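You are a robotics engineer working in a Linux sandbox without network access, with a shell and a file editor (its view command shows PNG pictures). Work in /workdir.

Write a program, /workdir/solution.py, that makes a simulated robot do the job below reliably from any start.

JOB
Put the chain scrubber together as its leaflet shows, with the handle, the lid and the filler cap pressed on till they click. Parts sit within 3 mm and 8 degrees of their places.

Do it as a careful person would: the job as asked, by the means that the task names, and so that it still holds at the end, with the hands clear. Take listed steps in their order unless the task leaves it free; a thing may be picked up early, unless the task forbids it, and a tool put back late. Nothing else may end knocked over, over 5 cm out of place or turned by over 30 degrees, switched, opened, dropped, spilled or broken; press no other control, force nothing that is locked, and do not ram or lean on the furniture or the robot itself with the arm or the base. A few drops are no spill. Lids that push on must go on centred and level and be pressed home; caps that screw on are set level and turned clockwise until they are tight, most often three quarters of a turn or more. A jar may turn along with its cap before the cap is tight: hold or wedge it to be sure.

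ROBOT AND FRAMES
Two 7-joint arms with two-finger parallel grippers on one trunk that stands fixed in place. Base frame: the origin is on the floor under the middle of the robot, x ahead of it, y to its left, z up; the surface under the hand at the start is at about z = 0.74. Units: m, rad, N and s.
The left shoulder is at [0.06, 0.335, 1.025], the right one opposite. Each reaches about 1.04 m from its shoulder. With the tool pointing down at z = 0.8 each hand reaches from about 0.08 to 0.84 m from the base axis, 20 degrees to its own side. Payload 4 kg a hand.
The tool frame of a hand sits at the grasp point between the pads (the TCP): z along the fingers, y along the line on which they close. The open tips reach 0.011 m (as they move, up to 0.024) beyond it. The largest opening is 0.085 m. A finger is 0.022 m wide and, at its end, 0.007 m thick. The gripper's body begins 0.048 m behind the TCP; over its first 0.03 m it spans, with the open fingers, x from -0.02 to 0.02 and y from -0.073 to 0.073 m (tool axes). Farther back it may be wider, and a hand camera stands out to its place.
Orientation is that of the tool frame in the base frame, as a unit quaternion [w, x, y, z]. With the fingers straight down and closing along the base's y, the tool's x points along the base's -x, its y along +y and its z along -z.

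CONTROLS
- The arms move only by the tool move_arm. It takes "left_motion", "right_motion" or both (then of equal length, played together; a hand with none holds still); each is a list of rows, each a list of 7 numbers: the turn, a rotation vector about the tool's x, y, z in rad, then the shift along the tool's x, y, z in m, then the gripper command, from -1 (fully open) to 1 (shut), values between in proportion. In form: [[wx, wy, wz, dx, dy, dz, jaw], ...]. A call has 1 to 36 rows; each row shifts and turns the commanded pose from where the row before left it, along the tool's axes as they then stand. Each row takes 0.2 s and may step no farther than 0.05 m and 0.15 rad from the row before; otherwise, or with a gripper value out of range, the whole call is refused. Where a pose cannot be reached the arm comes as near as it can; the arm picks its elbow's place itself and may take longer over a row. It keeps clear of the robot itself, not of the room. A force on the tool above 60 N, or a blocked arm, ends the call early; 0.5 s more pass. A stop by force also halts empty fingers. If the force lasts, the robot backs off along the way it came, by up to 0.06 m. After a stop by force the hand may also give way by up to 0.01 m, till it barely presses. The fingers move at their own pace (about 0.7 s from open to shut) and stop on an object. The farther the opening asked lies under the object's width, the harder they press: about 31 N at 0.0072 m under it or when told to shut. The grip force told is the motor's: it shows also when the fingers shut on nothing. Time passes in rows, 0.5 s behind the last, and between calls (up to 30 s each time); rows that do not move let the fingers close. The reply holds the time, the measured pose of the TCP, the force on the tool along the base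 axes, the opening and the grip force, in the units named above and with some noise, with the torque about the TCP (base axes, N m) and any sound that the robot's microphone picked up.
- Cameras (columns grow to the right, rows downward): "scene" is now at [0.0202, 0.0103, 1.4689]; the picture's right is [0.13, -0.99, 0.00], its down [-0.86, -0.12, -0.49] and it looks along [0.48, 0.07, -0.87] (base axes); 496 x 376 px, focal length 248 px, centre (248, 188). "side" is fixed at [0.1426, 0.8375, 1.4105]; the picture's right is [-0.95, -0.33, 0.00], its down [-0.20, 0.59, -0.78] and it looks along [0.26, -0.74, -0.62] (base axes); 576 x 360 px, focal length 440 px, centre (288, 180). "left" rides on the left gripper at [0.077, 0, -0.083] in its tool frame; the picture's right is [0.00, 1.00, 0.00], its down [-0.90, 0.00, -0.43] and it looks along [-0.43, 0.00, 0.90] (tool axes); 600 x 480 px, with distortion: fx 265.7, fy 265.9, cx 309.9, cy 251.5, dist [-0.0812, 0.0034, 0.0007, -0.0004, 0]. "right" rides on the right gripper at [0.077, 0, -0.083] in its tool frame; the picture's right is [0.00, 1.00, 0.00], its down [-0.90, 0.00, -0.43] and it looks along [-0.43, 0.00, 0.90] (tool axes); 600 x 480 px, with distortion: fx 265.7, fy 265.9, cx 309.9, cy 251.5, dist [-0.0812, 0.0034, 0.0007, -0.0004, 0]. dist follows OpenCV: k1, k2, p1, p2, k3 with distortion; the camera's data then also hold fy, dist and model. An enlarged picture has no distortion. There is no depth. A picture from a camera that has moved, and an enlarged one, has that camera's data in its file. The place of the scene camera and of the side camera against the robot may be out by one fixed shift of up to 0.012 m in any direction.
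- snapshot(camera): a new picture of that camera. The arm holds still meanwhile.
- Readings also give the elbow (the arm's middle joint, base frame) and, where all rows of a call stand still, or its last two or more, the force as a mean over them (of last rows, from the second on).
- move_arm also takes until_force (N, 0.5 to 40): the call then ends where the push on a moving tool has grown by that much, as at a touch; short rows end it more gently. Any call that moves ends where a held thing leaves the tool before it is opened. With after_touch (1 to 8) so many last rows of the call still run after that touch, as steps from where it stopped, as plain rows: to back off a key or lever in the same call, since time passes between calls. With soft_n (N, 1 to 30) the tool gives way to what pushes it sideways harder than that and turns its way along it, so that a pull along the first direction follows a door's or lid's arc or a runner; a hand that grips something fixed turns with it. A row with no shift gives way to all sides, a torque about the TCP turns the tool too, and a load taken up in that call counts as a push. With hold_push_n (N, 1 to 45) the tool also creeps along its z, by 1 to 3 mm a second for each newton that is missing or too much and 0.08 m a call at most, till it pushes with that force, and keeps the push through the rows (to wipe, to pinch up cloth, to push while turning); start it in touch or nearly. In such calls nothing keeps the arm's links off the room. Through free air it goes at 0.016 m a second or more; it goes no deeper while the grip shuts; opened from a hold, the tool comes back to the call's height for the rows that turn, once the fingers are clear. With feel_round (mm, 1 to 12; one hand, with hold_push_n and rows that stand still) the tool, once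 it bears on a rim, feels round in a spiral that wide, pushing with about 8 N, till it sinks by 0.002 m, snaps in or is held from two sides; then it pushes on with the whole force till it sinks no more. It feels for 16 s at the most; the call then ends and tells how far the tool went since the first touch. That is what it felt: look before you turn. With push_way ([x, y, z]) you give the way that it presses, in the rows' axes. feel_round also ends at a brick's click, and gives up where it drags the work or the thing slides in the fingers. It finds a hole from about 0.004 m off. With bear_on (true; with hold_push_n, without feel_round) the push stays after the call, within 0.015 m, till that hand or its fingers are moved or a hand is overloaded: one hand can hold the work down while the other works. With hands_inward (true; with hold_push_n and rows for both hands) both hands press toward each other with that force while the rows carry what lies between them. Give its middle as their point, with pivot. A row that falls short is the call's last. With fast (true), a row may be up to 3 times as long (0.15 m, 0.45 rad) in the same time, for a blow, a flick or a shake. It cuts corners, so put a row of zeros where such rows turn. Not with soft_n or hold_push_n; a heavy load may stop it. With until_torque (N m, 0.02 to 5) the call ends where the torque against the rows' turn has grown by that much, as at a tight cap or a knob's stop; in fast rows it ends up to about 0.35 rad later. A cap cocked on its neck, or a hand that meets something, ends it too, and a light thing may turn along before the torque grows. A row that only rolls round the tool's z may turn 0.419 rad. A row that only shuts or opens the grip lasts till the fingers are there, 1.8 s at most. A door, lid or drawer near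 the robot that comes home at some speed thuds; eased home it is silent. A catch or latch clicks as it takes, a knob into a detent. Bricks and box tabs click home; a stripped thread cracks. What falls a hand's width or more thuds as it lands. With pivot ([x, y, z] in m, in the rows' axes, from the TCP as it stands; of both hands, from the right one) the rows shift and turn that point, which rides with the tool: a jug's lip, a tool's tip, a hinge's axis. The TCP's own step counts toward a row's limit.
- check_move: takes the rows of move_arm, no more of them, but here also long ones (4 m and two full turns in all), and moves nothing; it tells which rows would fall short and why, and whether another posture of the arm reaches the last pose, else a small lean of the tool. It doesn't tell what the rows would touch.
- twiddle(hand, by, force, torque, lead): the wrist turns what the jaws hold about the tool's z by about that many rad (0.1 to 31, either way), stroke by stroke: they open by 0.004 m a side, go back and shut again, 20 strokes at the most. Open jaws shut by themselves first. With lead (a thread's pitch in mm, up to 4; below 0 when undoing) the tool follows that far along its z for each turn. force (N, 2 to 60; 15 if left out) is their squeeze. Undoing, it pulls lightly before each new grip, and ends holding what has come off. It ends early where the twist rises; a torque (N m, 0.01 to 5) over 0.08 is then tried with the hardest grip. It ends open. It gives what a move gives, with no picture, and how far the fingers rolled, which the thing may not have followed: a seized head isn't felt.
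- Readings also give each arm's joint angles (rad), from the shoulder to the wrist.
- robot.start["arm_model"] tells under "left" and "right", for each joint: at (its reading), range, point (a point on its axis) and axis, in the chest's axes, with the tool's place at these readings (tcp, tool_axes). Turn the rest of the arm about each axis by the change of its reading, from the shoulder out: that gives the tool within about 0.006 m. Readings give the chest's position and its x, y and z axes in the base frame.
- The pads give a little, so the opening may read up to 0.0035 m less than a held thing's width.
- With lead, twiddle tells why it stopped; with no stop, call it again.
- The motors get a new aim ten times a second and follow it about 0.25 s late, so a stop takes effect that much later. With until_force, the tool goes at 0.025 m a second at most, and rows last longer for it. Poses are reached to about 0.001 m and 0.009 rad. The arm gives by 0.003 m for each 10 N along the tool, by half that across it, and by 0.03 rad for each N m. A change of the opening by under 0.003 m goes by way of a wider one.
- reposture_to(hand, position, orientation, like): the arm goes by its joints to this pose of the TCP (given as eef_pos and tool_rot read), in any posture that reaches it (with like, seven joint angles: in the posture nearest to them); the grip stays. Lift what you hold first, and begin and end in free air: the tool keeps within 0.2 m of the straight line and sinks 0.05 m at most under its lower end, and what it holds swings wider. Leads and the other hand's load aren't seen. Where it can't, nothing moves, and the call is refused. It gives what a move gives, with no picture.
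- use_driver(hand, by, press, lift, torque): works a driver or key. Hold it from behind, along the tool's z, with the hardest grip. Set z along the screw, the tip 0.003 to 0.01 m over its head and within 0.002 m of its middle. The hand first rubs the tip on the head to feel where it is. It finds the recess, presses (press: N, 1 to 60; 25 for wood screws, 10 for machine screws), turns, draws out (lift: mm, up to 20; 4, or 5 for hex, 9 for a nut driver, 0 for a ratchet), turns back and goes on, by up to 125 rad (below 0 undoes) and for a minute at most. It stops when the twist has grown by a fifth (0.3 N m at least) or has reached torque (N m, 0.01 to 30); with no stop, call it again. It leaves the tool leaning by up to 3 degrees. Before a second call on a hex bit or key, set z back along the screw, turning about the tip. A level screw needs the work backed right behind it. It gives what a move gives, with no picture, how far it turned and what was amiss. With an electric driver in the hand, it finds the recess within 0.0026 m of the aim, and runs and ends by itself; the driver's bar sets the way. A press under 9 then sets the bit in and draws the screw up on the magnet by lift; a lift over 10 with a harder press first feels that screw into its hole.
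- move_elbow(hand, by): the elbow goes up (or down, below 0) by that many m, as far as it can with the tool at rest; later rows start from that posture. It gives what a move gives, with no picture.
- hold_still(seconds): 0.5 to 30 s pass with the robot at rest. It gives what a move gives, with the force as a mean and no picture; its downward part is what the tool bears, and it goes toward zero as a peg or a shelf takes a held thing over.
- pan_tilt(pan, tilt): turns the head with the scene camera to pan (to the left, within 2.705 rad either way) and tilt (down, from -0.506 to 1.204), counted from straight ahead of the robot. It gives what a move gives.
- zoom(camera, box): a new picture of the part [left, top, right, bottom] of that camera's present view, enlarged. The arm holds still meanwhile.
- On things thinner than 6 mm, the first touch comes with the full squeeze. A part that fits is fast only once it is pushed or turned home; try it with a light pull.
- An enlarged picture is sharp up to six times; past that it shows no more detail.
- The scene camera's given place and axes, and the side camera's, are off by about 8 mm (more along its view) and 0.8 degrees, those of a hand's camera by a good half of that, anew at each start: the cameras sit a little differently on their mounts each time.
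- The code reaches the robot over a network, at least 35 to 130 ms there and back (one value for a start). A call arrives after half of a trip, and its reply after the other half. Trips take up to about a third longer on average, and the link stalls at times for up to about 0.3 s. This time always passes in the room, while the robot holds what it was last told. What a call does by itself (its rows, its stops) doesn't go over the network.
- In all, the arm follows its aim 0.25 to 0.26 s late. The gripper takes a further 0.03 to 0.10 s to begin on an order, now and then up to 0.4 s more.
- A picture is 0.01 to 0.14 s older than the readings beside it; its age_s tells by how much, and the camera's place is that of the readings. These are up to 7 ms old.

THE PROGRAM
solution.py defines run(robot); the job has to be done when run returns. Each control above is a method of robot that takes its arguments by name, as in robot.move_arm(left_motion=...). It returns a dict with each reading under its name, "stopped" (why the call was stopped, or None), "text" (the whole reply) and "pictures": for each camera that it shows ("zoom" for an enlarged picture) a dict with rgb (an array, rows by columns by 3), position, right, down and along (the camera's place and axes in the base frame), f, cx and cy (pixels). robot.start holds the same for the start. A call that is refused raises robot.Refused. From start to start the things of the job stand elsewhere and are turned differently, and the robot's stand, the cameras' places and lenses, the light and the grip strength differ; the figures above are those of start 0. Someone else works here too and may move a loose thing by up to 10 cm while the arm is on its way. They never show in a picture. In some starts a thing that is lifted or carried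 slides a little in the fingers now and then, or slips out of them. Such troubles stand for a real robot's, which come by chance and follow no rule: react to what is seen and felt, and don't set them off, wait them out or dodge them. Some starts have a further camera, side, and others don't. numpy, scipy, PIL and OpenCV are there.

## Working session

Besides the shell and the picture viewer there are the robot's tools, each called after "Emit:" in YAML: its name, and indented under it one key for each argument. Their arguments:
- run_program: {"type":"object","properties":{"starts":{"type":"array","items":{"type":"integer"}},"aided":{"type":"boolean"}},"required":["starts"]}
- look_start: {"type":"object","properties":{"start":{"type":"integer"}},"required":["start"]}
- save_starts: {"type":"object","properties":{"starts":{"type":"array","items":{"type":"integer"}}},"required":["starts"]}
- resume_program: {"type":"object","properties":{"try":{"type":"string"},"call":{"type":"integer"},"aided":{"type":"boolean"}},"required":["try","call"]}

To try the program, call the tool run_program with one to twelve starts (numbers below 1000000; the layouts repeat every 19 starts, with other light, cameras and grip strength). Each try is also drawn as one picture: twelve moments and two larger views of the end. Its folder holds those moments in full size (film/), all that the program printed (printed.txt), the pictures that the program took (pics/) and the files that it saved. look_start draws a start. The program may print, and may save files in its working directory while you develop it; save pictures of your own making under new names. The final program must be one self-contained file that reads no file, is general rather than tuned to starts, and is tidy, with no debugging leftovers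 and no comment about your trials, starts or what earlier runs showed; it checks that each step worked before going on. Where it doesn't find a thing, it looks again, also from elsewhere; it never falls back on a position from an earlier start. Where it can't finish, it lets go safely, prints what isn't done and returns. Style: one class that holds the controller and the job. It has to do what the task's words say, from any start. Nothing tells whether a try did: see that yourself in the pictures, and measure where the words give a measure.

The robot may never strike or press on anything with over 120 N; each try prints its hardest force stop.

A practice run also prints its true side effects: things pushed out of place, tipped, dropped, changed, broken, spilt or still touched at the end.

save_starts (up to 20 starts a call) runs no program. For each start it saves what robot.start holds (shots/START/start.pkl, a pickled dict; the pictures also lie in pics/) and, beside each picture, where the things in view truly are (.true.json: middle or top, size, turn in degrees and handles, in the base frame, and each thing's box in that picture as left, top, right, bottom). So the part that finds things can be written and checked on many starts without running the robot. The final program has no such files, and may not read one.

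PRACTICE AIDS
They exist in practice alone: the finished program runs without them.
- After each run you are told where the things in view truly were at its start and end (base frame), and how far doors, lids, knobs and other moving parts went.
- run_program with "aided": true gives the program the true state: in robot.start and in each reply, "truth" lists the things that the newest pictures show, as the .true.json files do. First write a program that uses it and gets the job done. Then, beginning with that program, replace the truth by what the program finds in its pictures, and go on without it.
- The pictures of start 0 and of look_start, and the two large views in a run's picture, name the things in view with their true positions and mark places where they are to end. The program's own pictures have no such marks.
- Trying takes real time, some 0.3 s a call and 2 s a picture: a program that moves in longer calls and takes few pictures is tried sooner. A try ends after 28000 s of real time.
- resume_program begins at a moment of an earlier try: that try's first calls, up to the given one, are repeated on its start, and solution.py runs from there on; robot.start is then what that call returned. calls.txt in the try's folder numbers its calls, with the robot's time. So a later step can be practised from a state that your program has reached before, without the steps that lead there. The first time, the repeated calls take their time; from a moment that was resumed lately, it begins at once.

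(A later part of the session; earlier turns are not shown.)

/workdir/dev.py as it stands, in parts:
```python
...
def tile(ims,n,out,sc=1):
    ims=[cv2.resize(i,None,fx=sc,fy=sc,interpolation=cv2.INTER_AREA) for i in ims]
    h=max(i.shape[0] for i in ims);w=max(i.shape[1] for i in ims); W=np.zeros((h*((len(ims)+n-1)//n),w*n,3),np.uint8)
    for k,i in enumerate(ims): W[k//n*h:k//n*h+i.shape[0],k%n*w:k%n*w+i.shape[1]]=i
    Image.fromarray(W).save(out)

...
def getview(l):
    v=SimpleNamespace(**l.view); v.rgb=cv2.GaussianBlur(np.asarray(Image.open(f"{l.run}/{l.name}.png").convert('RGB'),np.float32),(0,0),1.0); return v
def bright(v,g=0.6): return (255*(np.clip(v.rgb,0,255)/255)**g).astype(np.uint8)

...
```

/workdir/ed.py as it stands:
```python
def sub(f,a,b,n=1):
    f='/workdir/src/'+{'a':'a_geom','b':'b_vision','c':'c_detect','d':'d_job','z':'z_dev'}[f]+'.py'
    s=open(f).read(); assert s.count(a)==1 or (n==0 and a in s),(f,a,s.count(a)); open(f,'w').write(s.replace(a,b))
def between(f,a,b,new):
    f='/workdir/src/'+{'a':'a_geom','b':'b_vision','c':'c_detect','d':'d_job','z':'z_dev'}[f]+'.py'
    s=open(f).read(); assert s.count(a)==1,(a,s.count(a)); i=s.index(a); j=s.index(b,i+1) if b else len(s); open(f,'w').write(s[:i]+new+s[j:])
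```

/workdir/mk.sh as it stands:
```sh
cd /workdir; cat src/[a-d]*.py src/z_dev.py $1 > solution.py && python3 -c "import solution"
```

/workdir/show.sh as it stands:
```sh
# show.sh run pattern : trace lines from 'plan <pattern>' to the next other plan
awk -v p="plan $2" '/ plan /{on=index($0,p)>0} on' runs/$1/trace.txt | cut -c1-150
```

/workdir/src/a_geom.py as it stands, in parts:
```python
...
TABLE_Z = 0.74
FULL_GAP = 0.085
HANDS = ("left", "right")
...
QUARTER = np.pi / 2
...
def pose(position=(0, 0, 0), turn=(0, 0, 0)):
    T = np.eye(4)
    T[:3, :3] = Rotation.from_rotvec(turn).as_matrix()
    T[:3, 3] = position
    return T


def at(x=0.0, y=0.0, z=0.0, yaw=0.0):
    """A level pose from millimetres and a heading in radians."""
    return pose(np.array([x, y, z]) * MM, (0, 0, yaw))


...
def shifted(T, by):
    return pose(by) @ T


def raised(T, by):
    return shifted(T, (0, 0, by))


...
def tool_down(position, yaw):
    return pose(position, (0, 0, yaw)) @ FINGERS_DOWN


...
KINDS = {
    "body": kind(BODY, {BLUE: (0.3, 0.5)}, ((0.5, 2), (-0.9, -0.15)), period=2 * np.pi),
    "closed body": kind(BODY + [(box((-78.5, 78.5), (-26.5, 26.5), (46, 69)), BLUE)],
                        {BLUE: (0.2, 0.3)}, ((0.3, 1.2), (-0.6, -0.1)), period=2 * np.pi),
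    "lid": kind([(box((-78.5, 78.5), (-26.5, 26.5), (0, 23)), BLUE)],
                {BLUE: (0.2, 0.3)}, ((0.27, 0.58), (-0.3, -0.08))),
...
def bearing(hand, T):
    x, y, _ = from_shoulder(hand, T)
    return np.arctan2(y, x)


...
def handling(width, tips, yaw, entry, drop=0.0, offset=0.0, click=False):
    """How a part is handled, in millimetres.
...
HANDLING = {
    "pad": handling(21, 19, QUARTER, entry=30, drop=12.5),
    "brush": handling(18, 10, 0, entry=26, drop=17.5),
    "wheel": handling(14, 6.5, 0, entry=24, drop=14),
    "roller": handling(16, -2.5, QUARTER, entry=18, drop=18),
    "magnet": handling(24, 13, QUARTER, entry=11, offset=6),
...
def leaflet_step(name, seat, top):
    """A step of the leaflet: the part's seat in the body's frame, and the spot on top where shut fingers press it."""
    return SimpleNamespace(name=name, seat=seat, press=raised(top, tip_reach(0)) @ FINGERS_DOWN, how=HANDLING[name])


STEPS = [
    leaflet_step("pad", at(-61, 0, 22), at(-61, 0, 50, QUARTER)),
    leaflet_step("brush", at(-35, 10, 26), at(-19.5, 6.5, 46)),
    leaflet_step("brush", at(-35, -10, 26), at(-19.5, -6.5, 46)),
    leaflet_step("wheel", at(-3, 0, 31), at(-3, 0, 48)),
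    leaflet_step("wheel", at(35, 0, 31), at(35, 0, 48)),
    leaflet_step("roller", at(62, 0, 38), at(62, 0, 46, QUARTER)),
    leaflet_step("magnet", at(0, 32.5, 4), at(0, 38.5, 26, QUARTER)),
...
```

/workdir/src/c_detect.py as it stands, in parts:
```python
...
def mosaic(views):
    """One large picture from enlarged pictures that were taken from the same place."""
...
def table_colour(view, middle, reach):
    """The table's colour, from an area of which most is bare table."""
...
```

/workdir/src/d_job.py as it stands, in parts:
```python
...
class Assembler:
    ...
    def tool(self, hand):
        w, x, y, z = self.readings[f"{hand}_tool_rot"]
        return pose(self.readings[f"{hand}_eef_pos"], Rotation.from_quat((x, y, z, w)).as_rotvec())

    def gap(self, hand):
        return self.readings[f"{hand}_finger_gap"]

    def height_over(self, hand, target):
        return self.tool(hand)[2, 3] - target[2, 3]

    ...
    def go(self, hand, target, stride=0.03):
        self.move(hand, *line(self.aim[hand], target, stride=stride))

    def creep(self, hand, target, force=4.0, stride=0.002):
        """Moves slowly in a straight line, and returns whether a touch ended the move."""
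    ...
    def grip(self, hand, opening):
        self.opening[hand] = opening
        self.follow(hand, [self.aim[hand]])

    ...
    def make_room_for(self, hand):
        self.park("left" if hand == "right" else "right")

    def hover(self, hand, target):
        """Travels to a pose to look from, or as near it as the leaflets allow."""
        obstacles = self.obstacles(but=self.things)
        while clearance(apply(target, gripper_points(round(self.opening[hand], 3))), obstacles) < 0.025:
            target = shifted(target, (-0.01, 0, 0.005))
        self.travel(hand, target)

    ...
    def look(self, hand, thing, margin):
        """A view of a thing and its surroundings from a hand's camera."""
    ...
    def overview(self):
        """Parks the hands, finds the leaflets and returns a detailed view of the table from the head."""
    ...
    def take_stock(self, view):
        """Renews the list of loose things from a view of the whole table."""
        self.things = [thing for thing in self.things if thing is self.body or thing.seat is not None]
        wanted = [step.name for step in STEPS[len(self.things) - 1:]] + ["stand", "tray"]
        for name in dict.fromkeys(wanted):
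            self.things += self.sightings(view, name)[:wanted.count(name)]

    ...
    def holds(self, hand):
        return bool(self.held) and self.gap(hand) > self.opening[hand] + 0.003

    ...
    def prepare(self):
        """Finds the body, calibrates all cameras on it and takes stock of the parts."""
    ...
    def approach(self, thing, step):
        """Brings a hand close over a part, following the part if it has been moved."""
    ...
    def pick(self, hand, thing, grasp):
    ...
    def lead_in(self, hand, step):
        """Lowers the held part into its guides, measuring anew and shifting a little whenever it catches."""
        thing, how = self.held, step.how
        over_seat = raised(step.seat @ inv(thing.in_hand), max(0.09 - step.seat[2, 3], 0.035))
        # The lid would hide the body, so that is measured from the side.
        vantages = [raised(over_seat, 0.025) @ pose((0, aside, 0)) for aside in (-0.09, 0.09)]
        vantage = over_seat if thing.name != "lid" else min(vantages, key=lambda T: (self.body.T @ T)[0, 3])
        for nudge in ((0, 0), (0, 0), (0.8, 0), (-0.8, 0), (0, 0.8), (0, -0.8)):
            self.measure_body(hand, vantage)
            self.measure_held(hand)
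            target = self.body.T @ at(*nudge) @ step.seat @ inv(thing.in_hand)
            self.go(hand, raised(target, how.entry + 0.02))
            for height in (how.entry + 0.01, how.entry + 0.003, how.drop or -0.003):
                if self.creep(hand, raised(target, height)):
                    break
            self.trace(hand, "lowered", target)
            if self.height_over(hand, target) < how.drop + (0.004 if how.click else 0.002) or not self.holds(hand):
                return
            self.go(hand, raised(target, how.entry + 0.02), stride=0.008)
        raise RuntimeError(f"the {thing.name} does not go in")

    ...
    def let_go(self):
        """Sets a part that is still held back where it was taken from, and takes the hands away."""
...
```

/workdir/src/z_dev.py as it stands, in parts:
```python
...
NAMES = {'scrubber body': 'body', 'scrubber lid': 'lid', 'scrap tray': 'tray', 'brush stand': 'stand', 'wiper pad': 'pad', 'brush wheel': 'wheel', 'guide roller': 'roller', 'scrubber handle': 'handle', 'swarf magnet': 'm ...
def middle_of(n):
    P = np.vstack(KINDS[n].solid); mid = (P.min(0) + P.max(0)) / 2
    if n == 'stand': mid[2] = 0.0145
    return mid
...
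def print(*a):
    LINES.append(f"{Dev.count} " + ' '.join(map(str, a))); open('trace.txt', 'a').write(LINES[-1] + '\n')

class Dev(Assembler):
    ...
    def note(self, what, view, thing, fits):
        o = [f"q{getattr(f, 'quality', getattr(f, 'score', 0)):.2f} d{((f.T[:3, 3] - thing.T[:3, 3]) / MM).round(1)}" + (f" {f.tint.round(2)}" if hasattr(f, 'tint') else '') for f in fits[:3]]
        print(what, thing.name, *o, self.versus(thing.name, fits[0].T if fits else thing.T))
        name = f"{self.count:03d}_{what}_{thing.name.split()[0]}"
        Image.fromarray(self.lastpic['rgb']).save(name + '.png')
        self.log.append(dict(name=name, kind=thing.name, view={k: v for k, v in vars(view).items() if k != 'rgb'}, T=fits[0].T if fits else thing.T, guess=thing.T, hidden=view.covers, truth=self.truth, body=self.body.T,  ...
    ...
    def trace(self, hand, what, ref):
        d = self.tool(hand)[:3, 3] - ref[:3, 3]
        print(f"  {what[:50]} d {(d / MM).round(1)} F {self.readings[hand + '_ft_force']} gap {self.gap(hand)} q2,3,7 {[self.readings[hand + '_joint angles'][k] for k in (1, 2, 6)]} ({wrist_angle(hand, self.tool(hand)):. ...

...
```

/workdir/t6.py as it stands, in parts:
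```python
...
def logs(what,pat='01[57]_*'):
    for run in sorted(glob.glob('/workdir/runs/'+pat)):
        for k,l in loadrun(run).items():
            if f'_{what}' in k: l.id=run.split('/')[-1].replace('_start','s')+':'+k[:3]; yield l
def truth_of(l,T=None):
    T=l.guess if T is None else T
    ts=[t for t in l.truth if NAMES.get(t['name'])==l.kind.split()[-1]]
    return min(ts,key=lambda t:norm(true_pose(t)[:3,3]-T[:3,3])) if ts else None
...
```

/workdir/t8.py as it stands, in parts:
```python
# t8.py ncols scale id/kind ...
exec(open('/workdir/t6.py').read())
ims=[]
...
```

Emit:
run_program:
  starts: [9,10,12,14,15,16]
  aided: true

```text
start 9: the program ran to its end; ended at 542 s after 345 calls; force stops 0; side effects: none; picture: runs/018_start9/film.png
truly, at the start (base frame, m): scrubber body middle [0.362, 0.066, 0.766], turned 66.0 degrees; brush wheel middle [0.395, 0.372, 0.765], turned -97.0 degrees; brush wheel middle [0.387, 0.304, 0.765], turned -97.0 degrees; guide roller middle [0.38, 0.247, 0.765], turned -97.0 degrees; side brush middle [0.455, 0.088, 0.75], turned 149.0 degrees; side brush middle [0.523, 0.426, 0.75], turned 102.0 degrees; wiper pad middle [0.473, 0.372, 0.754], turned 83.0 degrees; swarf magnet middle [0.617, 0.376, 0.751], turned -97.0 degrees; scrubber handle middle [0.405, -0.131, 0.76], turned -62.0 degrees; scrubber lid middle [0.37, -0.217, 0.751], turned -10.0 degrees; filler cap middle [0.527, -0.173, 0.748], turned 137.0 degrees; leaflet middle [0.588, 0.1, 0.873], turned -92.0 degrees; brush stand middle [0.388, 0.313, 0.754], turned -97.0 degrees; scrap tray middle [0.383, 0.565, 0.754], turned -90.0 degrees; new gear middle [0.433, 0.655, 0.746], turned -90.0 degrees
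truly, at the end (base frame, m): scrubber body middle [0.362, 0.063, 0.766], turned 67.0 degrees; brush wheel middle [0.377, 0.094, 0.771], turned -113.0 degrees; brush wheel middle [0.363, 0.06, 0.771], turned -111.0 degrees; guide roller middle [0.388, 0.119, 0.778], turned -112.0 degrees; side brush middle [0.341, 0.034, 0.776], turned 157.0 degrees; side brush middle [0.359, 0.026, 0.776], turned 43.0 degrees; wiper pad middle [0.34, 0.007, 0.776], turned 69.0 degrees; swarf magnet middle [0.334, 0.074, 0.755], turned -113.0 degrees; scrubber handle middle [0.434, 0.033, 0.773], turned 67.0 degrees; scrubber lid middle [0.364, 0.062, 0.798], turned 67.0 degrees; filler cap middle [0.364, 0.062, 0.812], turned 174.0 degrees; scrap tray middle [0.383, 0.565, 0.754], turned -90.0 degrees; new gear middle [0.433, 0.655, 0.746], turned -90.0 degrees; leaflet middle [0.594, 0.77, 0.873], turned -90.0 degrees; brush stand middle [0.388, 0.313, 0.754], turned -97.0 degrees
steps 10

start 10: the program ran to its end; ended at 386 s after 266 calls; force stops 0; side effects: none; picture: runs/018_start10/film.png
truly, at the start (base frame, m): scrubber body middle [0.326, -0.014, 0.766], turned -68.0 degrees; brush wheel middle [0.432, 0.408, 0.765], turned -91.0 degrees; brush wheel middle [0.431, 0.34, 0.765], turned -91.0 degrees; guide roller middle [0.43, 0.282, 0.765], turned -91.0 degrees; side brush middle [0.512, 0.428, 0.75], turned -76.0 degrees; side brush middle [0.304, 0.391, 0.75], turned 146.0 degrees; wiper pad middle [0.33, 0.158, 0.754], turned 161.0 degrees; swarf magnet middle [0.276, 0.121, 0.751], turned -91.0 degrees; scrubber handle middle [0.406, -0.249, 0.76], turned -124.0 degrees; scrubber lid middle [0.433, -0.095, 0.751], turned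 -90.0 degrees; filler cap middle [0.331, -0.174, 0.748], turned 115.0 degrees; leaflet middle [0.581, 0.147, 0.873], turned -92.0 degrees; brush stand middle [0.431, 0.348, 0.754], turned -91.0 degrees; scrap tray middle [0.383, 0.565, 0.754], turned -90.0 degrees; new gear middle [0.433, 0.655, 0.746], turned -90.0 degrees
truly, at the end (base frame, m): scrubber body middle [0.325, -0.014, 0.766], turned -68.0 degrees; brush wheel middle [0.336, -0.048, 0.771], turned -66.0 degrees; brush wheel middle [0.321, -0.012, 0.771], turned -68.0 degrees; guide roller middle [0.347, -0.073, 0.778], turned -68.0 degrees; side brush middle [0.319, 0.021, 0.776], turned -152.0 degrees; side brush middle [0.3, 0.013, 0.776], turned 80.0 degrees; wiper pad middle [0.301, 0.041, 0.776], turned 111.0 degrees; swarf magnet middle [0.295, 0.115, 0.745], turned -110.0 degrees; scrubber handle middle [0.406, -0.249, 0.76], turned -124.0 degrees; scrubber lid middle [0.433, -0.095, 0.751], turned -90.0 degrees; filler cap middle [0.331, -0.174, 0.748], turned 115.0 degrees; scrap tray middle [0.383, 0.565, 0.754], turned -90.0 degrees; new gear middle [0.433, 0.655, 0.746], turned -90.0 degrees; leaflet middle [0.594, 0.77, 0.873], turned -90.0 degrees; brush stand middle [0.431, 0.348, 0.754], turned -91.0 degrees
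steps 6
221 STOP stopped in row 6 (left hand): the held thing left the tool; the commanded pose is now the measured one
221 TROUBLE the left hand did not arrive (stopped in row 6 (left hand): the held thing left the tool; the commanded pose is now th
241 TROUBLE the magnet is not in the fingers
255 TROUBLE the magnet is not where it was
266 not done

start 12: the program ran to its end; ended at 349 s after 247 calls; force stops 0; side effects: none; picture: runs/018_start12/film.png
truly, at the start (base frame, m): scrubber body middle [0.371, 0.023, 0.766], turned -174.0 degrees; brush wheel middle [0.373, 0.245, 0.765], turned -61.0 degrees; brush wheel middle [0.406, 0.186, 0.765], turned -61.0 degrees; guide roller middle [0.434, 0.135, 0.765], turned -61.0 degrees; side brush middle [0.39, 0.337, 0.75], turned -112.0 degrees; side brush middle [0.296, 0.404, 0.75], turned 91.0 degrees; wiper pad middle [0.563, 0.307, 0.754], turned -7.0 degrees; swarf magnet middle [0.312, 0.139, 0.751], turned 97.0 degrees; scrubber handle middle [0.348, -0.194, 0.76], turned 57.0 degrees; scrubber lid middle [0.366, -0.088, 0.751], turned 179.0 degrees; filler cap middle [0.273, -0.176, 0.748], turned 38.0 degrees; leaflet middle [0.596, 0.061, 0.873], turned -90.0 degrees; scrap tray middle [0.383, 0.565, 0.754], turned -90.0 degrees; brush stand middle [0.402, 0.193, 0.754], turned -61.0 degrees; new gear middle [0.433, 0.655, 0.746], turned -90.0 degrees; leaflet middle [0.594, 0.77, 0.873], turned -90.0 degrees
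truly, at the end (base frame, m): scrubber body middle [0.367, 0.023, 0.766], turned -175.0 degrees; brush wheel middle [0.37, 0.025, 0.771], turned 5.0 degrees; brush wheel middle [0.332, 0.022, 0.771], turned 5.0 degrees; guide roller middle [0.304, 0.019, 0.76], turned 8.0 degrees; side brush middle [0.4, 0.038, 0.776], turned -175.0 degrees; side brush middle [0.402, 0.019, 0.776], turned 48.0 degrees; wiper pad middle [0.427, 0.032, 0.776], turned -175.0 degrees; swarf magnet middle [0.312, 0.139, 0.751], turned 97.0 degrees; scrubber handle middle [0.348, -0.194, 0.76], turned 57.0 degrees; scrubber lid middle [0.366, -0.088, 0.751], turned 179.0 degrees; filler cap middle [0.273, -0.176, 0.748], turned 38.0 degrees; scrap tray middle [0.383, 0.565, 0.754], turned -90.0 degrees; new gear middle [0.433, 0.655, 0.746], turned -90.0 degrees; leaflet middle [0.594, 0.77, 0.873], turned -90.0 degrees
steps 5
208 TROUBLE the roller is not in its seat
222 TROUBLE the roller is not where it was
236 TROUBLE the roller is not where it was
247 not done

start 14: the program ran to its end; ended at 502 s after 326 calls; force stops 0; side effects: none; picture: runs/018_start14/film.png
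truly, at the start (base frame, m): scrubber body middle [0.395, 0.005, 0.766], turned -18.0 degrees; brush wheel middle [0.413, 0.274, 0.765], turned -113.0 degrees; brush wheel middle [0.386, 0.212, 0.765], turned -113.0 degrees; guide roller middle [0.363, 0.158, 0.765], turned -113.0 degrees; side brush middle [0.383, -0.121, 0.75], turned -72.0 degrees; side brush middle [0.544, 0.326, 0.75], turned 160.0 degrees; wiper pad middle [0.43, 0.371, 0.754], turned -176.0 degrees; swarf magnet middle [0.498, 0.354, 0.751], turned -101.0 degrees; scrubber handle middle [0.366, -0.297, 0.76], turned 113.0 degrees; scrubber lid middle [0.388, -0.197, 0.751], turned 162.0 degrees; filler cap middle [0.359, 0.09, 0.748], turned 93.0 degrees; brush stand middle [0.389, 0.219, 0.754], turned -113.0 degrees; leaflet middle [0.594, 0.05, 0.873], turned -90.0 degrees; scrap tray middle [0.383, 0.515, 0.754], turned -90.0 degrees; new gear middle [0.433, 0.605, 0.746], turned -90.0 degrees
truly, at the end (base frame, m): scrubber body middle [0.398, 0.005, 0.766], turned -18.0 degrees; brush wheel middle [0.43, -0.008, 0.771], turned 164.0 degrees; brush wheel middle [0.394, 0.003, 0.771], turned 162.0 degrees; guide roller middle [0.456, -0.016, 0.778], turned 163.0 degrees; side brush middle [0.366, 0.022, 0.776], turned -66.0 degrees; side brush middle [0.361, 0.003, 0.776], turned 117.0 degrees; wiper pad middle [0.34, 0.022, 0.776], turned 163.0 degrees; swarf magnet middle [0.406, 0.034, 0.755], turned 162.0 degrees; scrubber handle middle [0.374, -0.07, 0.773], turned -18.0 degrees; scrubber lid middle [0.397, 0.002, 0.798], turned 162.0 degrees; filler cap middle [0.397, 0.002, 0.812], turned 76.0 degrees; new gear middle [0.433, 0.605, 0.746], turned -90.0 degrees; scrap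 tray middle [0.383, 0.515, 0.754], turned -90.0 degrees; leaflet middle [0.593, 0.72, 0.873], turned -90.0 degrees
steps 10

start 15: the program ran to its end; ended at 499 s after 345 calls; force stops 0; side effects: none; picture: runs/018_start15/film.png
truly, at the start (base frame, m): scrubber body middle [0.36, 0.103, 0.766], turned 65.0 degrees; brush wheel middle [0.442, 0.376, 0.765], turned -87.0 degrees; brush wheel middle [0.446, 0.308, 0.765], turned -87.0 degrees; guide roller middle [0.449, 0.25, 0.765], turned -87.0 degrees; side brush middle [0.337, 0.314, 0.75], turned 44.0 degrees; side brush middle [0.343, 0.477, 0.75], turned -22.0 degrees; wiper pad middle [0.374, 0.371, 0.754], turned -61.0 degrees; swarf magnet middle [0.389, 0.424, 0.751], turned 4.0 degrees; scrubber handle middle [0.306, -0.137, 0.76], turned -177.0 degrees; scrubber lid middle [0.443, -0.097, 0.751], turned -76.0 degrees; filler cap middle [0.351, -0.04, 0.748], turned -68.0 degrees; brush stand middle [0.445, 0.316, 0.754], turned -87.0 degrees; scrap tray middle [0.383, 0.565, 0.754], turned -90.0 degrees; leaflet middle [0.6, 0.055, 0.873], turned -90.0 degrees; new gear middle [0.433, 0.655, 0.746], turned -90.0 degrees; leaflet middle [0.594, 0.77, 0.873], turned -90.0 degrees
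truly, at the end (base frame, m): scrubber body middle [0.36, 0.104, 0.766], turned 65.0 degrees; brush wheel middle [0.377, 0.134, 0.771], turned -116.0 degrees; brush wheel middle [0.361, 0.1, 0.771], turned -116.0 degrees; guide roller middle [0.389, 0.159, 0.778], turned -115.0 degrees; side brush middle [0.338, 0.075, 0.776], turned 20.0 degrees; side brush middle [0.356, 0.067, 0.776], turned -67.0 degrees; wiper pad middle [0.337, 0.048, 0.776], turned -115.0 degrees; swarf magnet middle [0.332, 0.117, 0.755], turned 65.0 degrees; scrubber handle middle [0.431, 0.07, 0.773], turned 65.0 degrees; scrubber lid middle [0.362, 0.103, 0.798], turned -115.0 degrees; filler cap middle [0.362, 0.103, 0.812], turned -63.0 degrees; scrap tray middle [0.383, 0.565, 0.754], turned -90.0 degrees; new gear middle [0.433, 0.655, 0.746], turned -90.0 degrees; leaflet middle [0.594, 0.77, 0.873], turned -90.0 degrees; brush stand middle [0.445, 0.316, 0.754], turned -87.0 degrees
steps 10

start 16: the program ran to its end; ended at 518 s after 351 calls; force stops 0; side effects: none; picture: runs/018_start16/film.png
truly, at the start (base frame, m): scrubber body middle [0.403, -0.039, 0.766], turned 169.0 degrees; brush wheel middle [0.488, 0.316, 0.765], turned -90.0 degrees; brush wheel middle [0.488, 0.248, 0.765], turned -90.0 degrees; guide roller middle [0.488, 0.19, 0.765], turned -90.0 degrees; side brush middle [0.426, 0.069, 0.75], turned 85.0 degrees; side brush middle [0.34, 0.411, 0.75], turned 42.0 degrees; wiper pad middle [0.593, 0.344, 0.754], turned -98.0 degrees; swarf magnet middle [0.443, 0.371, 0.751], turned -64.0 degrees; scrubber handle middle [0.644, -0.261, 0.76], turned 142.0 degrees; scrubber lid middle [0.425, -0.257, 0.751], turned 162.0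 degrees; filler cap middle [0.498, 0.088, 0.748], turned 154.0 degrees; brush stand middle [0.488, 0.257, 0.754], turned -90.0 degrees; leaflet middle [0.636, 0.059, 0.873], turned -87.0 degrees; scrap tray middle [0.433, 0.515, 0.754], turned -90.0 degrees
truly, at the end (base frame, m): scrubber body middle [0.405, -0.038, 0.766], turned 170.0 degrees; brush wheel middle [0.371, -0.029, 0.771], turned 171.0 degrees; brush wheel middle [0.408, -0.036, 0.771], turned 170.0 degrees; guide roller middle [0.345, -0.025, 0.778], turned 170.0 degrees; side brush middle [0.438, -0.051, 0.776], turned 85.0 degrees; side brush middle [0.442, -0.032, 0.776], turned -24.0 degrees; wiper pad middle [0.465, -0.046, 0.776], turned 171.0 degrees; swarf magnet middle [0.4, -0.067, 0.755], turned 170.0 degrees; scrubber handle middle [0.419, 0.04, 0.773], turned 170.0 degrees; scrubber lid middle [0.406, -0.035, 0.798], turned 170.0 degrees; filler cap middle [0.406, -0.035, 0.812], turned 145.0 degrees; new gear middle [0.483, 0.605, 0.746], turned -90.0 degrees; scrap tray middle [0.433, 0.515, 0.754], turned -90.0 degrees; leaflet middle [0.644, 0.72, 0.873], turned -90.0 degrees
steps 10
```

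```bash
cd /workdir; sh show.sh 018_start10 magnet | head -14; sh show.sh 018_start12 roller | head -12; grep -h held runs/018_start10/trace.txt | awk '{print $3,$4,$5,$6,$7,$8}' | cut -d'|' -f1 | tr '\n' ';'; echo;  for k in pad brush wheel roller magnet handle lid cap; do echo $k $(cat runs/018_*/trace.txt | grep "pressed $k" | sed -E 's/.*(True|False) d \[ *[-0-9.]+ +[-0-9.]+ +([-0-9.]+) *\].*/\1:\2/;s/True/T/;s/False://'); done; grep -E "sight" runs/018_*/trace.txt | grep -v body | cut -c1-120; sed -n 215,222p runs/018_start10/calls.txt
```

```text
211 plan magnet 2.56 left 0.0 [0.275 0.122]
213 measure magnet q0.73 d[ 0.8 -0.7  0. ] | [ 0.   0.5 -0. ] -0.0 tilt 0
215 measure magnet q0.85 d[-0.2 -0.1  0. ] | [-0.2  0.4 -0. ] 0.1 tilt 0
220   gripped d [0.4 0.2 0.3] F [-0.5, 0.1, -0.5] gap 0.0239 q2,3,7 [0.534, -0.166, -1.065] (-0.78) t 336.6
221 STOP stopped in row 6 (left hand): the held thing left the tool; the commanded pose is now the measured one
221 TROUBLE the left hand did not arrive (stopped in row 6 (left hand): the held thing left the tool; the commanded pose is now the measured one)
232 stock body 0.82 | [ 0.2 -0.3  0. ] 0.5 tilt 0; magnet 0.37 | [ 1.2 -0.8  6. ] 3.1 tilt 90; handle 0.94 | [ 0.2 -0.5  0.2] -0.3 tilt 0; lid 0.91 | 
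232 plan magnet 7.39 left 0.0 [0.296 0.114]
234 measure magnet q0.51 d[-0.5  1.3  0. ] | [0.6 0.4 6. ] 0.3 tilt 90
236 measure magnet q0.46 d[ 2.4 -0.9  0. ] | [ 3.1 -0.4  6. ] 0.1 tilt 90
241   gripped d [-0.1  0.2  0.3] F [0.1, -0.1, 0.1] gap 0.0163 q2,3,7 [0.565, -0.19, -0.679] (-0.39) t 361.6
241 TROUBLE the magnet is not in the fingers
252 stock body 0.82 | [ 0.2 -0.3  0. ] 0.5 tilt 0; magnet 0.38 | [ 548.4 -202.6    6. ] -79.6 tilt 90; handle 0.94 | [ 0.3 -0.5  0.2] -0.3 tilt 0; lid
252 plan magnet 2370.56 right -0.23 [ 0.843 -0.088]
181 plan roller 0.99 left 0.0 [0.433 0.135]
183 measure roller q0.85 d[ 0.7 -0.4  0. ] | [-0.3 -0.2  0. ] -0.1 tilt 90
185 measure roller q0.79 d[-0.1 -0.   0. ] | [-0.4 -0.2  0. ] -0.1 tilt 90
190   gripped d [-0.1  0.6 -1.6] F [0.2, -0.5, -0.1] gap 0.0162 q2,3,7 [0.667, -0.246, -1.243] (-0.99) t 289.4
192 held roller q0.95 d[ 0.  -0.1 -0.5] | [-0.6 -0.  -0.4] -0.2 tilt 90
194 measure body q0.94 d[-0.4  0.   0. ] | [-0.4 -0.4  0. ] -0.4 tilt 0
195 held roller q1.00 d[-0. -0. -0.] | [-0.1  0.1 -0.2] -0.2 tilt 90
199   lowered d [-0.3 -0.8 18.2] F [-1.0, 0.0, 0.2] gap 0.0162 q2,3,7 [0.684, -0.737, -0.066] (0.56) t 302.2
203 measure body q0.96 d[0.2 0.3 0. ] | [-0.2 -0.   0. ] -0.4 tilt 0
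207   pressed roller False d [-0.6 -0.3 -5.7] F [-0.3, 0.2, 0.0] gap 0.0 q2,3,7 [0.703, -0.712, -0.087] (0.57) t 313.7
208 TROUBLE the roller is not in its seat
219 stock body 0.78 | [ 2.8 -0.   0. ] 0.6 tilt 0; roller 0.41 | [125.8 734.4   5. ] -32.1 tilt 137; magnet 0.94 | [0.3 0.2 0. ] -0.4 tilt 0; handle 0
pad q1.00 d[ 0.2 0. -0.;pad q1.00 d[ 0. -0.1 0.;brush q0.87 d[-0.2 0.1 0.1] ;brush q0.86 d[-0. -0.2 -1.1] ;brush q0.83 d[-0.1 0. -0.1] ;brush q0.89 d[-0. 0. 0.1] ;wheel q0.75 d[0.4 0. 0.2] ;wheel q0.90 d[-0.2 -0.1 -0.1] ;wheel q0.78 d[-0. 0.1 0.4] ;wheel q0.91 d[ 0.2 0.1 -3.8];roller q0.96 d[-0.1 0.2 -0.1] ;roller q1.00 d[0.1 0. 0.1] ;stopped in row 6 (left hand):;the left hand did not arrive;
pad -0.4 -0.5 -0.6 -0.7 -0.6 -0.5
brush -0.5 -0.8 -0.4 -0.4 -0.6 -0.4 -0.7 -0.6 -0.5 -0.6 -0.6 -0.4
wheel -0.7 -0.8 -0.7 -0.6 -0.6 -0.6 -0.7 -0.9 -0.7 -0.7 -0.5 -0.5
roller -0.7 -5.7 -0.5 -0.6 -0.4 -0.7
magnet -0.5 -0.5 -0.5 -0.5
handle T:-0.2 T:-0.3 T:-0.3 T:-0.4
lid T:-0.9 T:-0.7 T:-0.8 T:-1.
cap T:-0.7 T:-0.5 T:-0.7 T:-0.5
runs/018_start10/trace.txt:157 sight wheel q0.61 d[-0.4 -4.   0. ] [-0.75  0.46] | [ 0.2 -0.4  0. ] 0.1 tilt 90
runs/018_start10/trace.txt:255 sight magnet | [ 548.4 -202.6    6. ] -79.6 tilt 90
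runs/018_start12/trace.txt:222 sight roller | [125.8 734.4   5. ] -32.1 tilt 137
runs/018_start12/trace.txt:236 sight roller | [125.8 734.4   5. ] -31.7 tilt 137
215 330.5 s zoom
216 331.8 s move_arm
217 333.4 s move_arm
218 334.6 s move_arm
219 335.6 s move_arm
220 336.6 s move_arm
221 338.7 s move_arm
222 339.7 s move_arm
```

```bash
cd /workdir
python3 - <<'EOF'
exec(open('ed.py').read())
sub('a','handling(16, -2.5, QUARTER, entry=18, drop=18)','handling(16, -2.5, QUARTER, entry=18, drop=13.8)')
sub('a','leaflet_step("roller", at(62, 0, 38),','leaflet_step("roller", at(62, 0, 38) @ pose(turn=(0, -0.33, 0)),')
sub('d','''            for height in (how.entry + 0.01, how.entry + 0.003, how.drop or -0.003):
                if self.creep(hand, raised(target, height)):
                    break
            self.trace(hand, "lowered", target)
            if self.height_over(hand, target) < how.drop + (0.004 if how.click else 0.002) or not self.holds(hand):
''','''            heights = (how.entry + 0.01, how.entry + 0.003, how.drop or -0.003)
            touched = any(self.creep(hand, raised(target, height)) for height in heights)
            self.trace(hand, f"lowered {touched}", target)
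            too_high = self.height_over(hand, target) > (how.drop + 0.0015 if how.drop else 0.004)
            if not (touched and too_high and self.holds(hand)):
''')
EOF
cat > x2.py <<'EOF'

def run(robot):
    d = Dev(robot); rng = np.random.default_rng(int(abs(robot.start['left_eef_pos'][1]) * 1e4))
    try:
        for hand in HANDS:
            x, _, z = d.aim[hand][:3, 3]
            d.go(hand, shifted(d.aim[hand], (min(0.4 - x, -0.01), 0, max(TABLE_Z + 0.29 - z, 0))))
        d.prepare()
        for thing in [t for t in d.things if t.name in HANDLING][::-1]:
            try:
                step = [s for s in STEPS if s.name == thing.name][0]
                hand, grasp = d.approach(thing, step); d.pick(hand, thing, grasp)
                far = rng.random() < 0.5; way = d.body.T[:3, 3] - thing.origin[:3, 3]; way[2] = 0
                d.go(hand, shifted(d.aim[hand], way * 0.25 * far + (0, 0, 0.04 * far)) @ pose(turn=(*rng.uniform(-0.25, 0.25, 2), 0)))
                d.grip(hand, d.gap(hand) + 0.003); d.held = None; d.go(hand, raised(d.aim[hand], 0.03))
            except RuntimeError as e: print('TROUBLE', e); d.let_go()
        d.take_stock(d.overview()); truth = d.truth
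        for t in truth:
            n = NAMES.get(t['name'])
            if n not in HANDLING or t['centre'][2] < 0.7: continue
            builtins.print(n, t['tilt'], round(t['centre'][2] - 0.74, 3), end='; ')
            thing = SimpleNamespace(name=n, T=pose(t['centre']) @ pose(-middle_of(n)), seat=None)
            hand = 'left' if t['centre'][1] > 0 else 'right'; d.make_room_for(hand); d.opening[hand] = FULL_GAP
            for h, turn, margin in ((0.13, rng.uniform(-2, -0.5), 0.1), (0.12, rng.uniform(0.5, 2), 0.03)):
                try:
                    d.hover(hand, tool_down((*t['centre'][:2], TABLE_Z + h), bearing(hand, thing.T) + np.pi + turn))
                    v = d.look(hand, thing, margin); v.table = table_colour(v, thing.T[:2, 3], (0.12, 0.12)); d.note('fallen', v, thing, [])
                except RuntimeError as e: print('TROUBLE', e)
        d.let_go()
    except Exception: builtins.print(traceback.format_exc()[-900:])
    pickle.dump(d.log, open('log.pkl', 'wb'))
EOF
sh mk.sh x2.py
```

```text
(no output)
```

Emit:
run_program:
  starts: [1,13,17,18,4]
  aided: true

```text
start 1: the program ran to its end; ended at 395 s after 246 calls; force stops 0; side effects: sc side1 on the floor; picture: runs/019_start1/film.png
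truly, at the start (base frame, m): scrubber body middle [0.402, -0.041, 0.766], turned 7.0 degrees; brush wheel middle [0.493, 0.279, 0.765], turned -89.0 degrees; brush wheel middle [0.495, 0.211, 0.765], turned -89.0 degrees; guide roller middle [0.496, 0.153, 0.765], turned -89.0 degrees; side brush middle [0.35, 0.298, 0.75], turned 120.0 degrees; side brush middle [0.369, 0.155, 0.75], turned -141.0 degrees; wiper pad middle [0.438, 0.404, 0.754], turned -147.0 degrees; swarf magnet middle [0.408, 0.132, 0.751], turned -92.0 degrees; scrubber handle middle [0.423, -0.224, 0.76], turned -108.0 degrees; scrubber lid middle [0.59, -0.211, 0.751], turned 160.0 degrees; filler cap middle [0.436, 0.255, 0.748], turned 99.0 degrees; brush stand middle [0.494, 0.219, 0.754], turned -89.0 degrees; scrap tray middle [0.433, 0.515, 0.754], turned -90.0 degrees; leaflet middle [0.642, 0.088, 0.873], turned -88.0 degrees; new gear middle [0.483, 0.605, 0.746], turned -90.0 degrees; leaflet middle [0.644, 0.72, 0.873], turned -90.0 degrees
truly, at the end (base frame, m): scrubber body middle [0.402, -0.041, 0.766], turned 7.0 degrees; brush wheel middle [0.464, -0.078, 0.758], turned 174.0 degrees; brush wheel middle [0.533, 0.208, 0.767], turned -12.0 degrees; guide roller middle [0.476, 0.099, 0.748], turned -88.0 degrees; side brush middle [0.363, 0.212, 0.75], turned 119.0 degrees; side brush middle [0.715, 0.037, 0.009], turned -94.0 degrees; wiper pad middle [0.418, 0.43, 0.758], turned -161.0 degrees; swarf magnet middle [0.381, 0.134, 0.745], turned -91.0 degrees; scrubber handle middle [0.508, -0.248, 0.75], turned 22.0 degrees; scrubber lid middle [0.545, -0.167, 0.751], turned 161.0 degrees; filler cap middle [0.539, -0.127, 0.749], turned -61.0 degrees; new gear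 middle [0.483, 0.605, 0.746], turned -90.0 degrees; scrap tray middle [0.433, 0.515, 0.754], turned -90.0 degrees; leaflet middle [0.644, 0.72, 0.873], turned -90.0 degrees
wheel 108 0.018; wheel 141 0.027; roller 90 0.008; brush 0 0.01; pad 90 0.018; magnet 90 0.005; handle 90 0.01; lid 0 0.011; cap 90 0.009;

start 13: the program ran to its end; ended at 406 s after 248 calls; force stops 0; side effects: sc wheel0 on the floor; picture: runs/019_start13/film.png
truly, at the start (base frame, m): scrubber body middle [0.427, 0.116, 0.766], turned -99.0 degrees; brush wheel middle [0.445, 0.354, 0.765], turned -92.0 degrees; brush wheel middle [0.443, 0.286, 0.765], turned -92.0 degrees; guide roller middle [0.441, 0.228, 0.765], turned -92.0 degrees; side brush middle [0.572, 0.378, 0.75], turned 174.0 degrees; side brush middle [0.341, 0.053, 0.75], turned -115.0 degrees; wiper pad middle [0.418, 0.413, 0.754], turned 13.0 degrees; swarf magnet middle [0.345, 0.375, 0.751], turned 42.0 degrees; scrubber handle middle [0.418, -0.251, 0.76], turned -94.0 degrees; scrubber lid middle [0.412, -0.086, 0.751], turned -47.0 degrees; filler cap middle [0.337, -0.2, 0.748], turned -43.0 degrees; leaflet middle [0.596, 0.099, 0.873], turned -90.0 degrees; brush stand middle [0.443, 0.295, 0.754], turned -92.0 degrees; scrap tray middle [0.383, 0.565, 0.754], turned -90.0 degrees; new gear middle [0.433, 0.655, 0.746], turned -90.0 degrees
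truly, at the end (base frame, m): scrubber body middle [0.427, 0.116, 0.766], turned -99.0 degrees; brush wheel middle [0.166, 1.118, 0.016], turned -150.0 degrees; brush wheel middle [0.434, 0.262, 0.763], turned 103.0 degrees; guide roller middle [0.44, 0.23, 0.765], turned -92.0 degrees; side brush middle [0.648, 0.434, 0.749], turned 115.0 degrees; side brush middle [0.32, 0.057, 0.749], turned -59.0 degrees; wiper pad middle [0.423, 0.425, 0.754], turned 29.0 degrees; swarf magnet middle [0.314, 0.369, 0.745], turned 43.0 degrees; scrubber handle middle [0.522, -0.161, 0.762], turned 136.0 degrees; scrubber lid middle [0.42, -0.041, 0.751], turned -47.0 degrees; filler cap middle [0.354, -0.106, 0.749], turned 39.0 degrees; scrap tray middle [0.383, 0.565, 0.754], turned -90.0 degrees; new gear middle [0.433, 0.655, 0.746], turned -90.0 degrees; leaflet middle [0.594, 0.77, 0.873], turned -90.0 degrees
wheel 90 0.023; roller 90 0.025; brush 90 0.009; brush 90 0.009; pad 0 0.014; magnet 90 0.005; handle 178 0.022; lid 0 0.011; cap 90 0.009;

start 17: the program ran to its end; ended at 389 s after 240 calls; force stops 0; side effects: sc wheel1 on the floor; picture: runs/019_start17/film.png
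truly, at the start (base frame, m): scrubber body middle [0.401, 0.117, 0.766], turned -95.0 degrees; brush wheel middle [0.449, 0.362, 0.765], turned -91.0 degrees; brush wheel middle [0.448, 0.294, 0.765], turned -91.0 degrees; guide roller middle [0.447, 0.236, 0.765], turned -91.0 degrees; side brush middle [0.514, 0.195, 0.75], turned 164.0 degrees; side brush middle [0.362, 0.232, 0.75], turned -31.0 degrees; wiper pad middle [0.645, 0.361, 0.754], turned 169.0 degrees; swarf magnet middle [0.61, 0.407, 0.751], turned -151.0 degrees; scrubber handle middle [0.504, -0.229, 0.76], turned 98.0 degrees; scrubber lid middle [0.437, -0.086, 0.751], turned 79.0 degrees; filler cap middle [0.411, -0.203, 0.748], turned 49.0 degrees; leaflet middle [0.646, 0.089, 0.873], turned -92.0 degrees; brush stand middle [0.448, 0.302, 0.754], turned -91.0 degrees
truly, at the end (base frame, m): scrubber body middle [0.401, 0.117, 0.766], turned -95.0 degrees; brush wheel middle [0.697, 0.384, 0.757], turned -103.0 degrees; brush wheel middle [-3.616, -0.567, 0.017], turned 12.0 degrees; guide roller middle [0.445, 0.182, 0.748], turned -123.0 degrees; side brush middle [0.483, 0.181, 0.75], turned 151.0 degrees; side brush middle [0.347, 0.196, 0.75], turned -13.0 degrees; wiper pad middle [0.497, 0.311, 0.75], turned 175.0 degrees; swarf magnet middle [0.559, 0.332, 0.751], turned -150.0 degrees; scrubber handle middle [0.474, -0.106, 0.765], turned 175.0 degrees; scrubber lid middle [0.426, -0.084, 0.751], turned 85.0 degrees; filler cap middle [0.433, -0.254, 0.749], turned 23.0 degrees; scrap tray middle [0.433, 0.565, 0.754], turned -90.0 degrees; new gear middle [0.483, 0.655, 0.746], turned -90.0 degrees; leaflet middle [0.644, 0.77, 0.873], turned -90.0 degrees
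wheel 90 0.017; roller 90 0.008; brush 0 0.01; brush 0 0.01; pad 90 0.01; magnet 0 0.011; handle 77 0.025; lid 0 0.011; cap 90 0.009;

start 18: the program ran to its end; ended at 393 s after 240 calls; force stops 0; side effects: sc side1 on the floor; sc bung on the floor; picture: runs/019_start18/film.png
truly, at the start (base frame, m): scrubber body middle [0.353, -0.179, 0.766], turned 104.0 degrees; brush wheel middle [0.346, 0.208, 0.765], turned -80.0 degrees; brush wheel middle [0.358, 0.141, 0.765], turned -80.0 degrees; guide roller middle [0.368, 0.084, 0.765], turned -80.0 degrees; side brush middle [0.42, 0.354, 0.75], turned -12.0 degrees; side brush middle [0.239, -0.036, 0.75], turned -110.0 degrees; wiper pad middle [0.299, -0.044, 0.754], turned -117.0 degrees; swarf magnet middle [0.282, 0.057, 0.751], turned -165.0 degrees; scrubber handle middle [0.303, -0.379, 0.76], turned -177.0 degrees; scrubber lid middle [0.452, -0.366, 0.751], turned -48.0 degrees; filler cap middle [0.252, -0.241, 0.748], turned 19.0 degrees; leaflet middle [0.537, -0.007, 0.873], turned -89.0 degrees; brush stand middle [0.356, 0.149, 0.754], turned -80.0 degrees
truly, at the end (base frame, m): scrubber body middle [0.352, -0.178, 0.766], turned 104.0 degrees; brush wheel middle [0.225, 0.228, 0.757], turned 108.0 degrees; brush wheel middle [0.354, 0.14, 0.767], turned -85.0 degrees; guide roller middle [0.368, -0.098, 0.748], turned 48.0 degrees; side brush middle [0.403, 0.351, 0.749], turned -71.0 degrees; side brush middle [0.075, -0.066, 0.01], turned 59.0 degrees; wiper pad middle [0.313, -0.077, 0.754], turned -117.0 degrees; swarf magnet middle [0.265, -0.015, 0.751], turned -170.0 degrees; scrubber handle middle [0.325, -0.445, 0.75], turned -31.0 degrees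; scrubber lid middle [0.409, -0.355, 0.751], turned -38.0 degrees; filler cap middle [0.023, -0.206, 0.008], turned 110.0 degrees; leaflet middle [0.544, 0.62, 0.873], turned -90.0 degrees; new gear middle [0.383, 0.505, 0.746], turned -90.0 degrees; scrap tray middle [0.333, 0.415, 0.754], turned -90.0 degrees
wheel 90 0.017; wheel 75 0.027; roller 90 0.008; brush 90 0.009; pad 0 0.014; magnet 0 0.011; handle 90 0.01; lid 180 0.011;

start 4: the program ran to its end; ended at 422 s after 245 calls; force stops 0; side effects: none; picture: runs/019_start4/film.png
truly, at the start (base frame, m): scrubber body middle [0.47, 0.11, 0.766], turned -94.0 degrees; brush wheel middle [0.446, 0.394, 0.765], turned -101.0 degrees; brush wheel middle [0.433, 0.327, 0.765], turned -101.0 degrees; guide roller middle [0.422, 0.27, 0.765], turned -101.0 degrees; side brush middle [0.389, 0.134, 0.75], turned 129.0 degrees; side brush middle [0.352, 0.462, 0.75], turned 82.0 degrees; wiper pad middle [0.348, 0.512, 0.754], turned -83.0 degrees; swarf magnet middle [0.333, 0.355, 0.751], turned 25.0 degrees; scrubber handle middle [0.399, -0.091, 0.76], turned -21.0 degrees; scrubber lid middle [0.478, -0.069, 0.751], turned -95.0 degrees; filler cap middle [0.385, 0.054, 0.748], turned -140.0 degrees; scrap tray middle [0.433, 0.565, 0.754], turned -90.0 degrees; new gear middle [0.483, 0.655, 0.746], turned -90.0 degrees; leaflet middle [0.644, 0.77, 0.873], turned -90.0 degrees; brush stand middle [0.435, 0.336, 0.754], turned -101.0 degrees; leaflet middle [0.639, 0.165, 0.873], turned -87.0 degrees
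truly, at the end (base frame, m): scrubber body middle [0.469, 0.11, 0.766], turned -96.0 degrees; brush wheel middle [0.442, 0.394, 0.767], turned -99.0 degrees; brush wheel middle [0.436, 0.323, 0.768], turned -84.0 degrees; guide roller middle [0.423, 0.27, 0.761], turned -125.0 degrees; side brush middle [0.406, 0.127, 0.75], turned 132.0 degrees; side brush middle [0.399, 0.39, 0.749], turned 142.0 degrees; wiper pad middle [0.324, 0.499, 0.754], turned -96.0 degrees; swarf magnet middle [0.359, 0.354, 0.751], turned 7.0 degrees; scrubber handle middle [0.466, -0.01, 0.76], turned 146.0 degrees; scrubber lid middle [0.534, -0.028, 0.762], turned -87.0 degrees; filler cap middle [0.418, 0.057, 0.749], turned -94.0 degrees; scrap tray middle [0.433, 0.565, 0.754], turned -90.0 degrees; new gear middle [0.483, 0.655, 0.746], turned -90.0 degrees; leaflet middle [0.644, 0.77, 0.873], turned -90.0 degrees; brush stand middle [0.434, 0.335, 0.754], turned -101.0 degrees
wheel 75 0.027; wheel 100 0.028; roller 133 0.021; brush 0 0.01; brush 90 0.009; pad 0 0.014; magnet 0 0.011; handle 180 0.02; lid 154 0.022; cap 90 0.009;
```

```bash
cd /workdir
grep -h TROUBLE runs/019_*/trace.txt | cut -c1-100; python3 - <<'EOF'
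exec(open('/workdir/t6.py').read())
ls=list(logs('fallen','019_*'))[1::2]
ims=[]
for k in ('wheel','roller','brush','cap','magnet','pad','handle','lid'):
    for l in ls:
        t=truth_of(l)
        if l.kind==k and t and t['tilt']>3:
            im=bright(getview(l),0.8); cv2.putText(im,f"{l.id} {t['tilt']}",(5,40),0,1.2,(255,0,255),3); ims.append(im)
tile(ims,8,'v/a.png',0.33); print(len(ims))
EOF
```

```text
32
```

View /workdir/v/a.png

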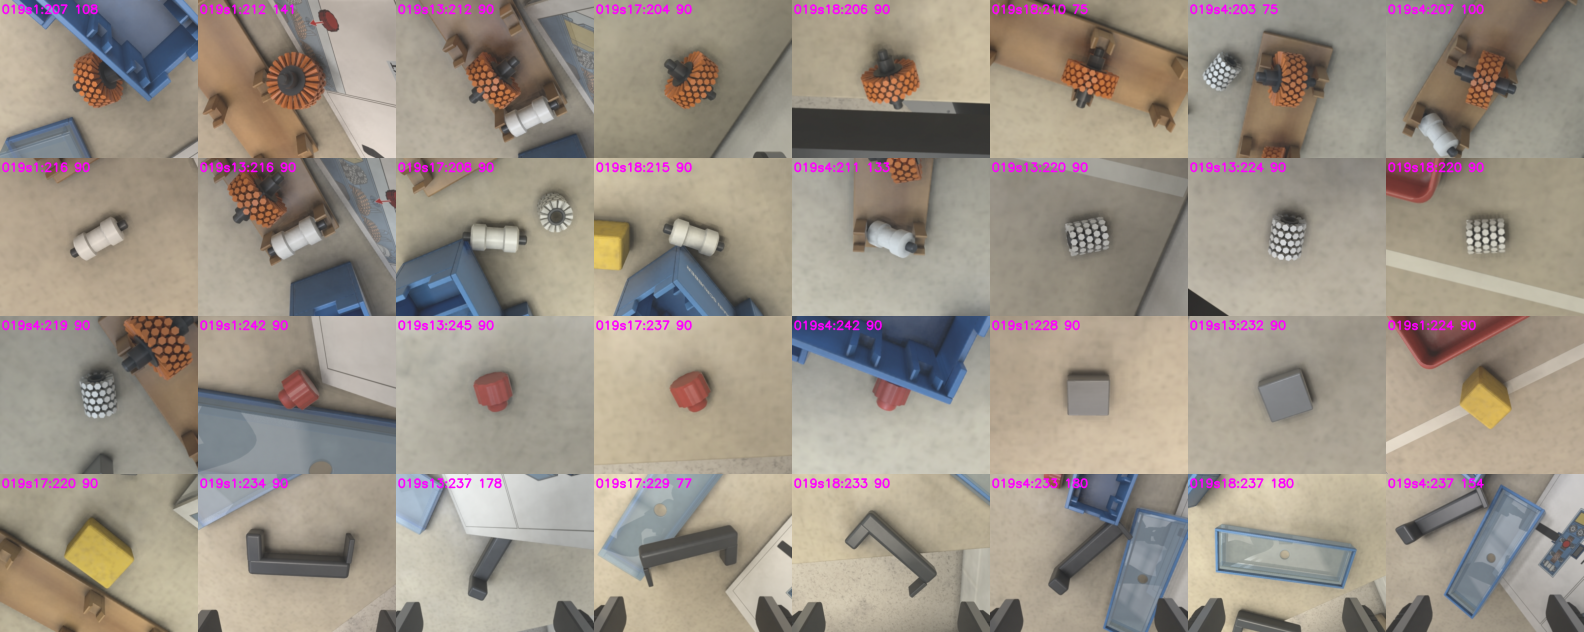

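```bash
cd /workdir && cat > x3.py <<'EOF'

def run(robot):
    d = Dev.__new__(Dev); d.robot = robot; d.readings = dict(robot.start); d.clicked = False; d.parked = set()
    d.aim = {h: d.tool(h) for h in HANDS}; d.opening = {'left': 0.04}; h = 'left'; T = raised(d.aim[h], -0.03 - 0.009)
    d.go(h, raised(T, 0.031)); d.creep(h, raised(T, 0.004), 5, 0.004); d.creep(h, T, 5); d.grip(h, 0.027); d.grip(h, 0)
    try: d.go(h, raised(T, 0.06), stride=0.015); d.go(h, shifted(T, (0.02, -0.1, 0.11)))
    except RuntimeError as e: builtins.print(e)
    builtins.print(d.gap(h), d.tool(h)[:3, 3] - T[:3, 3], d.readings['left_gripper_force'])
EOF
sh mk.sh x3.py
```

```text
(no output)
```

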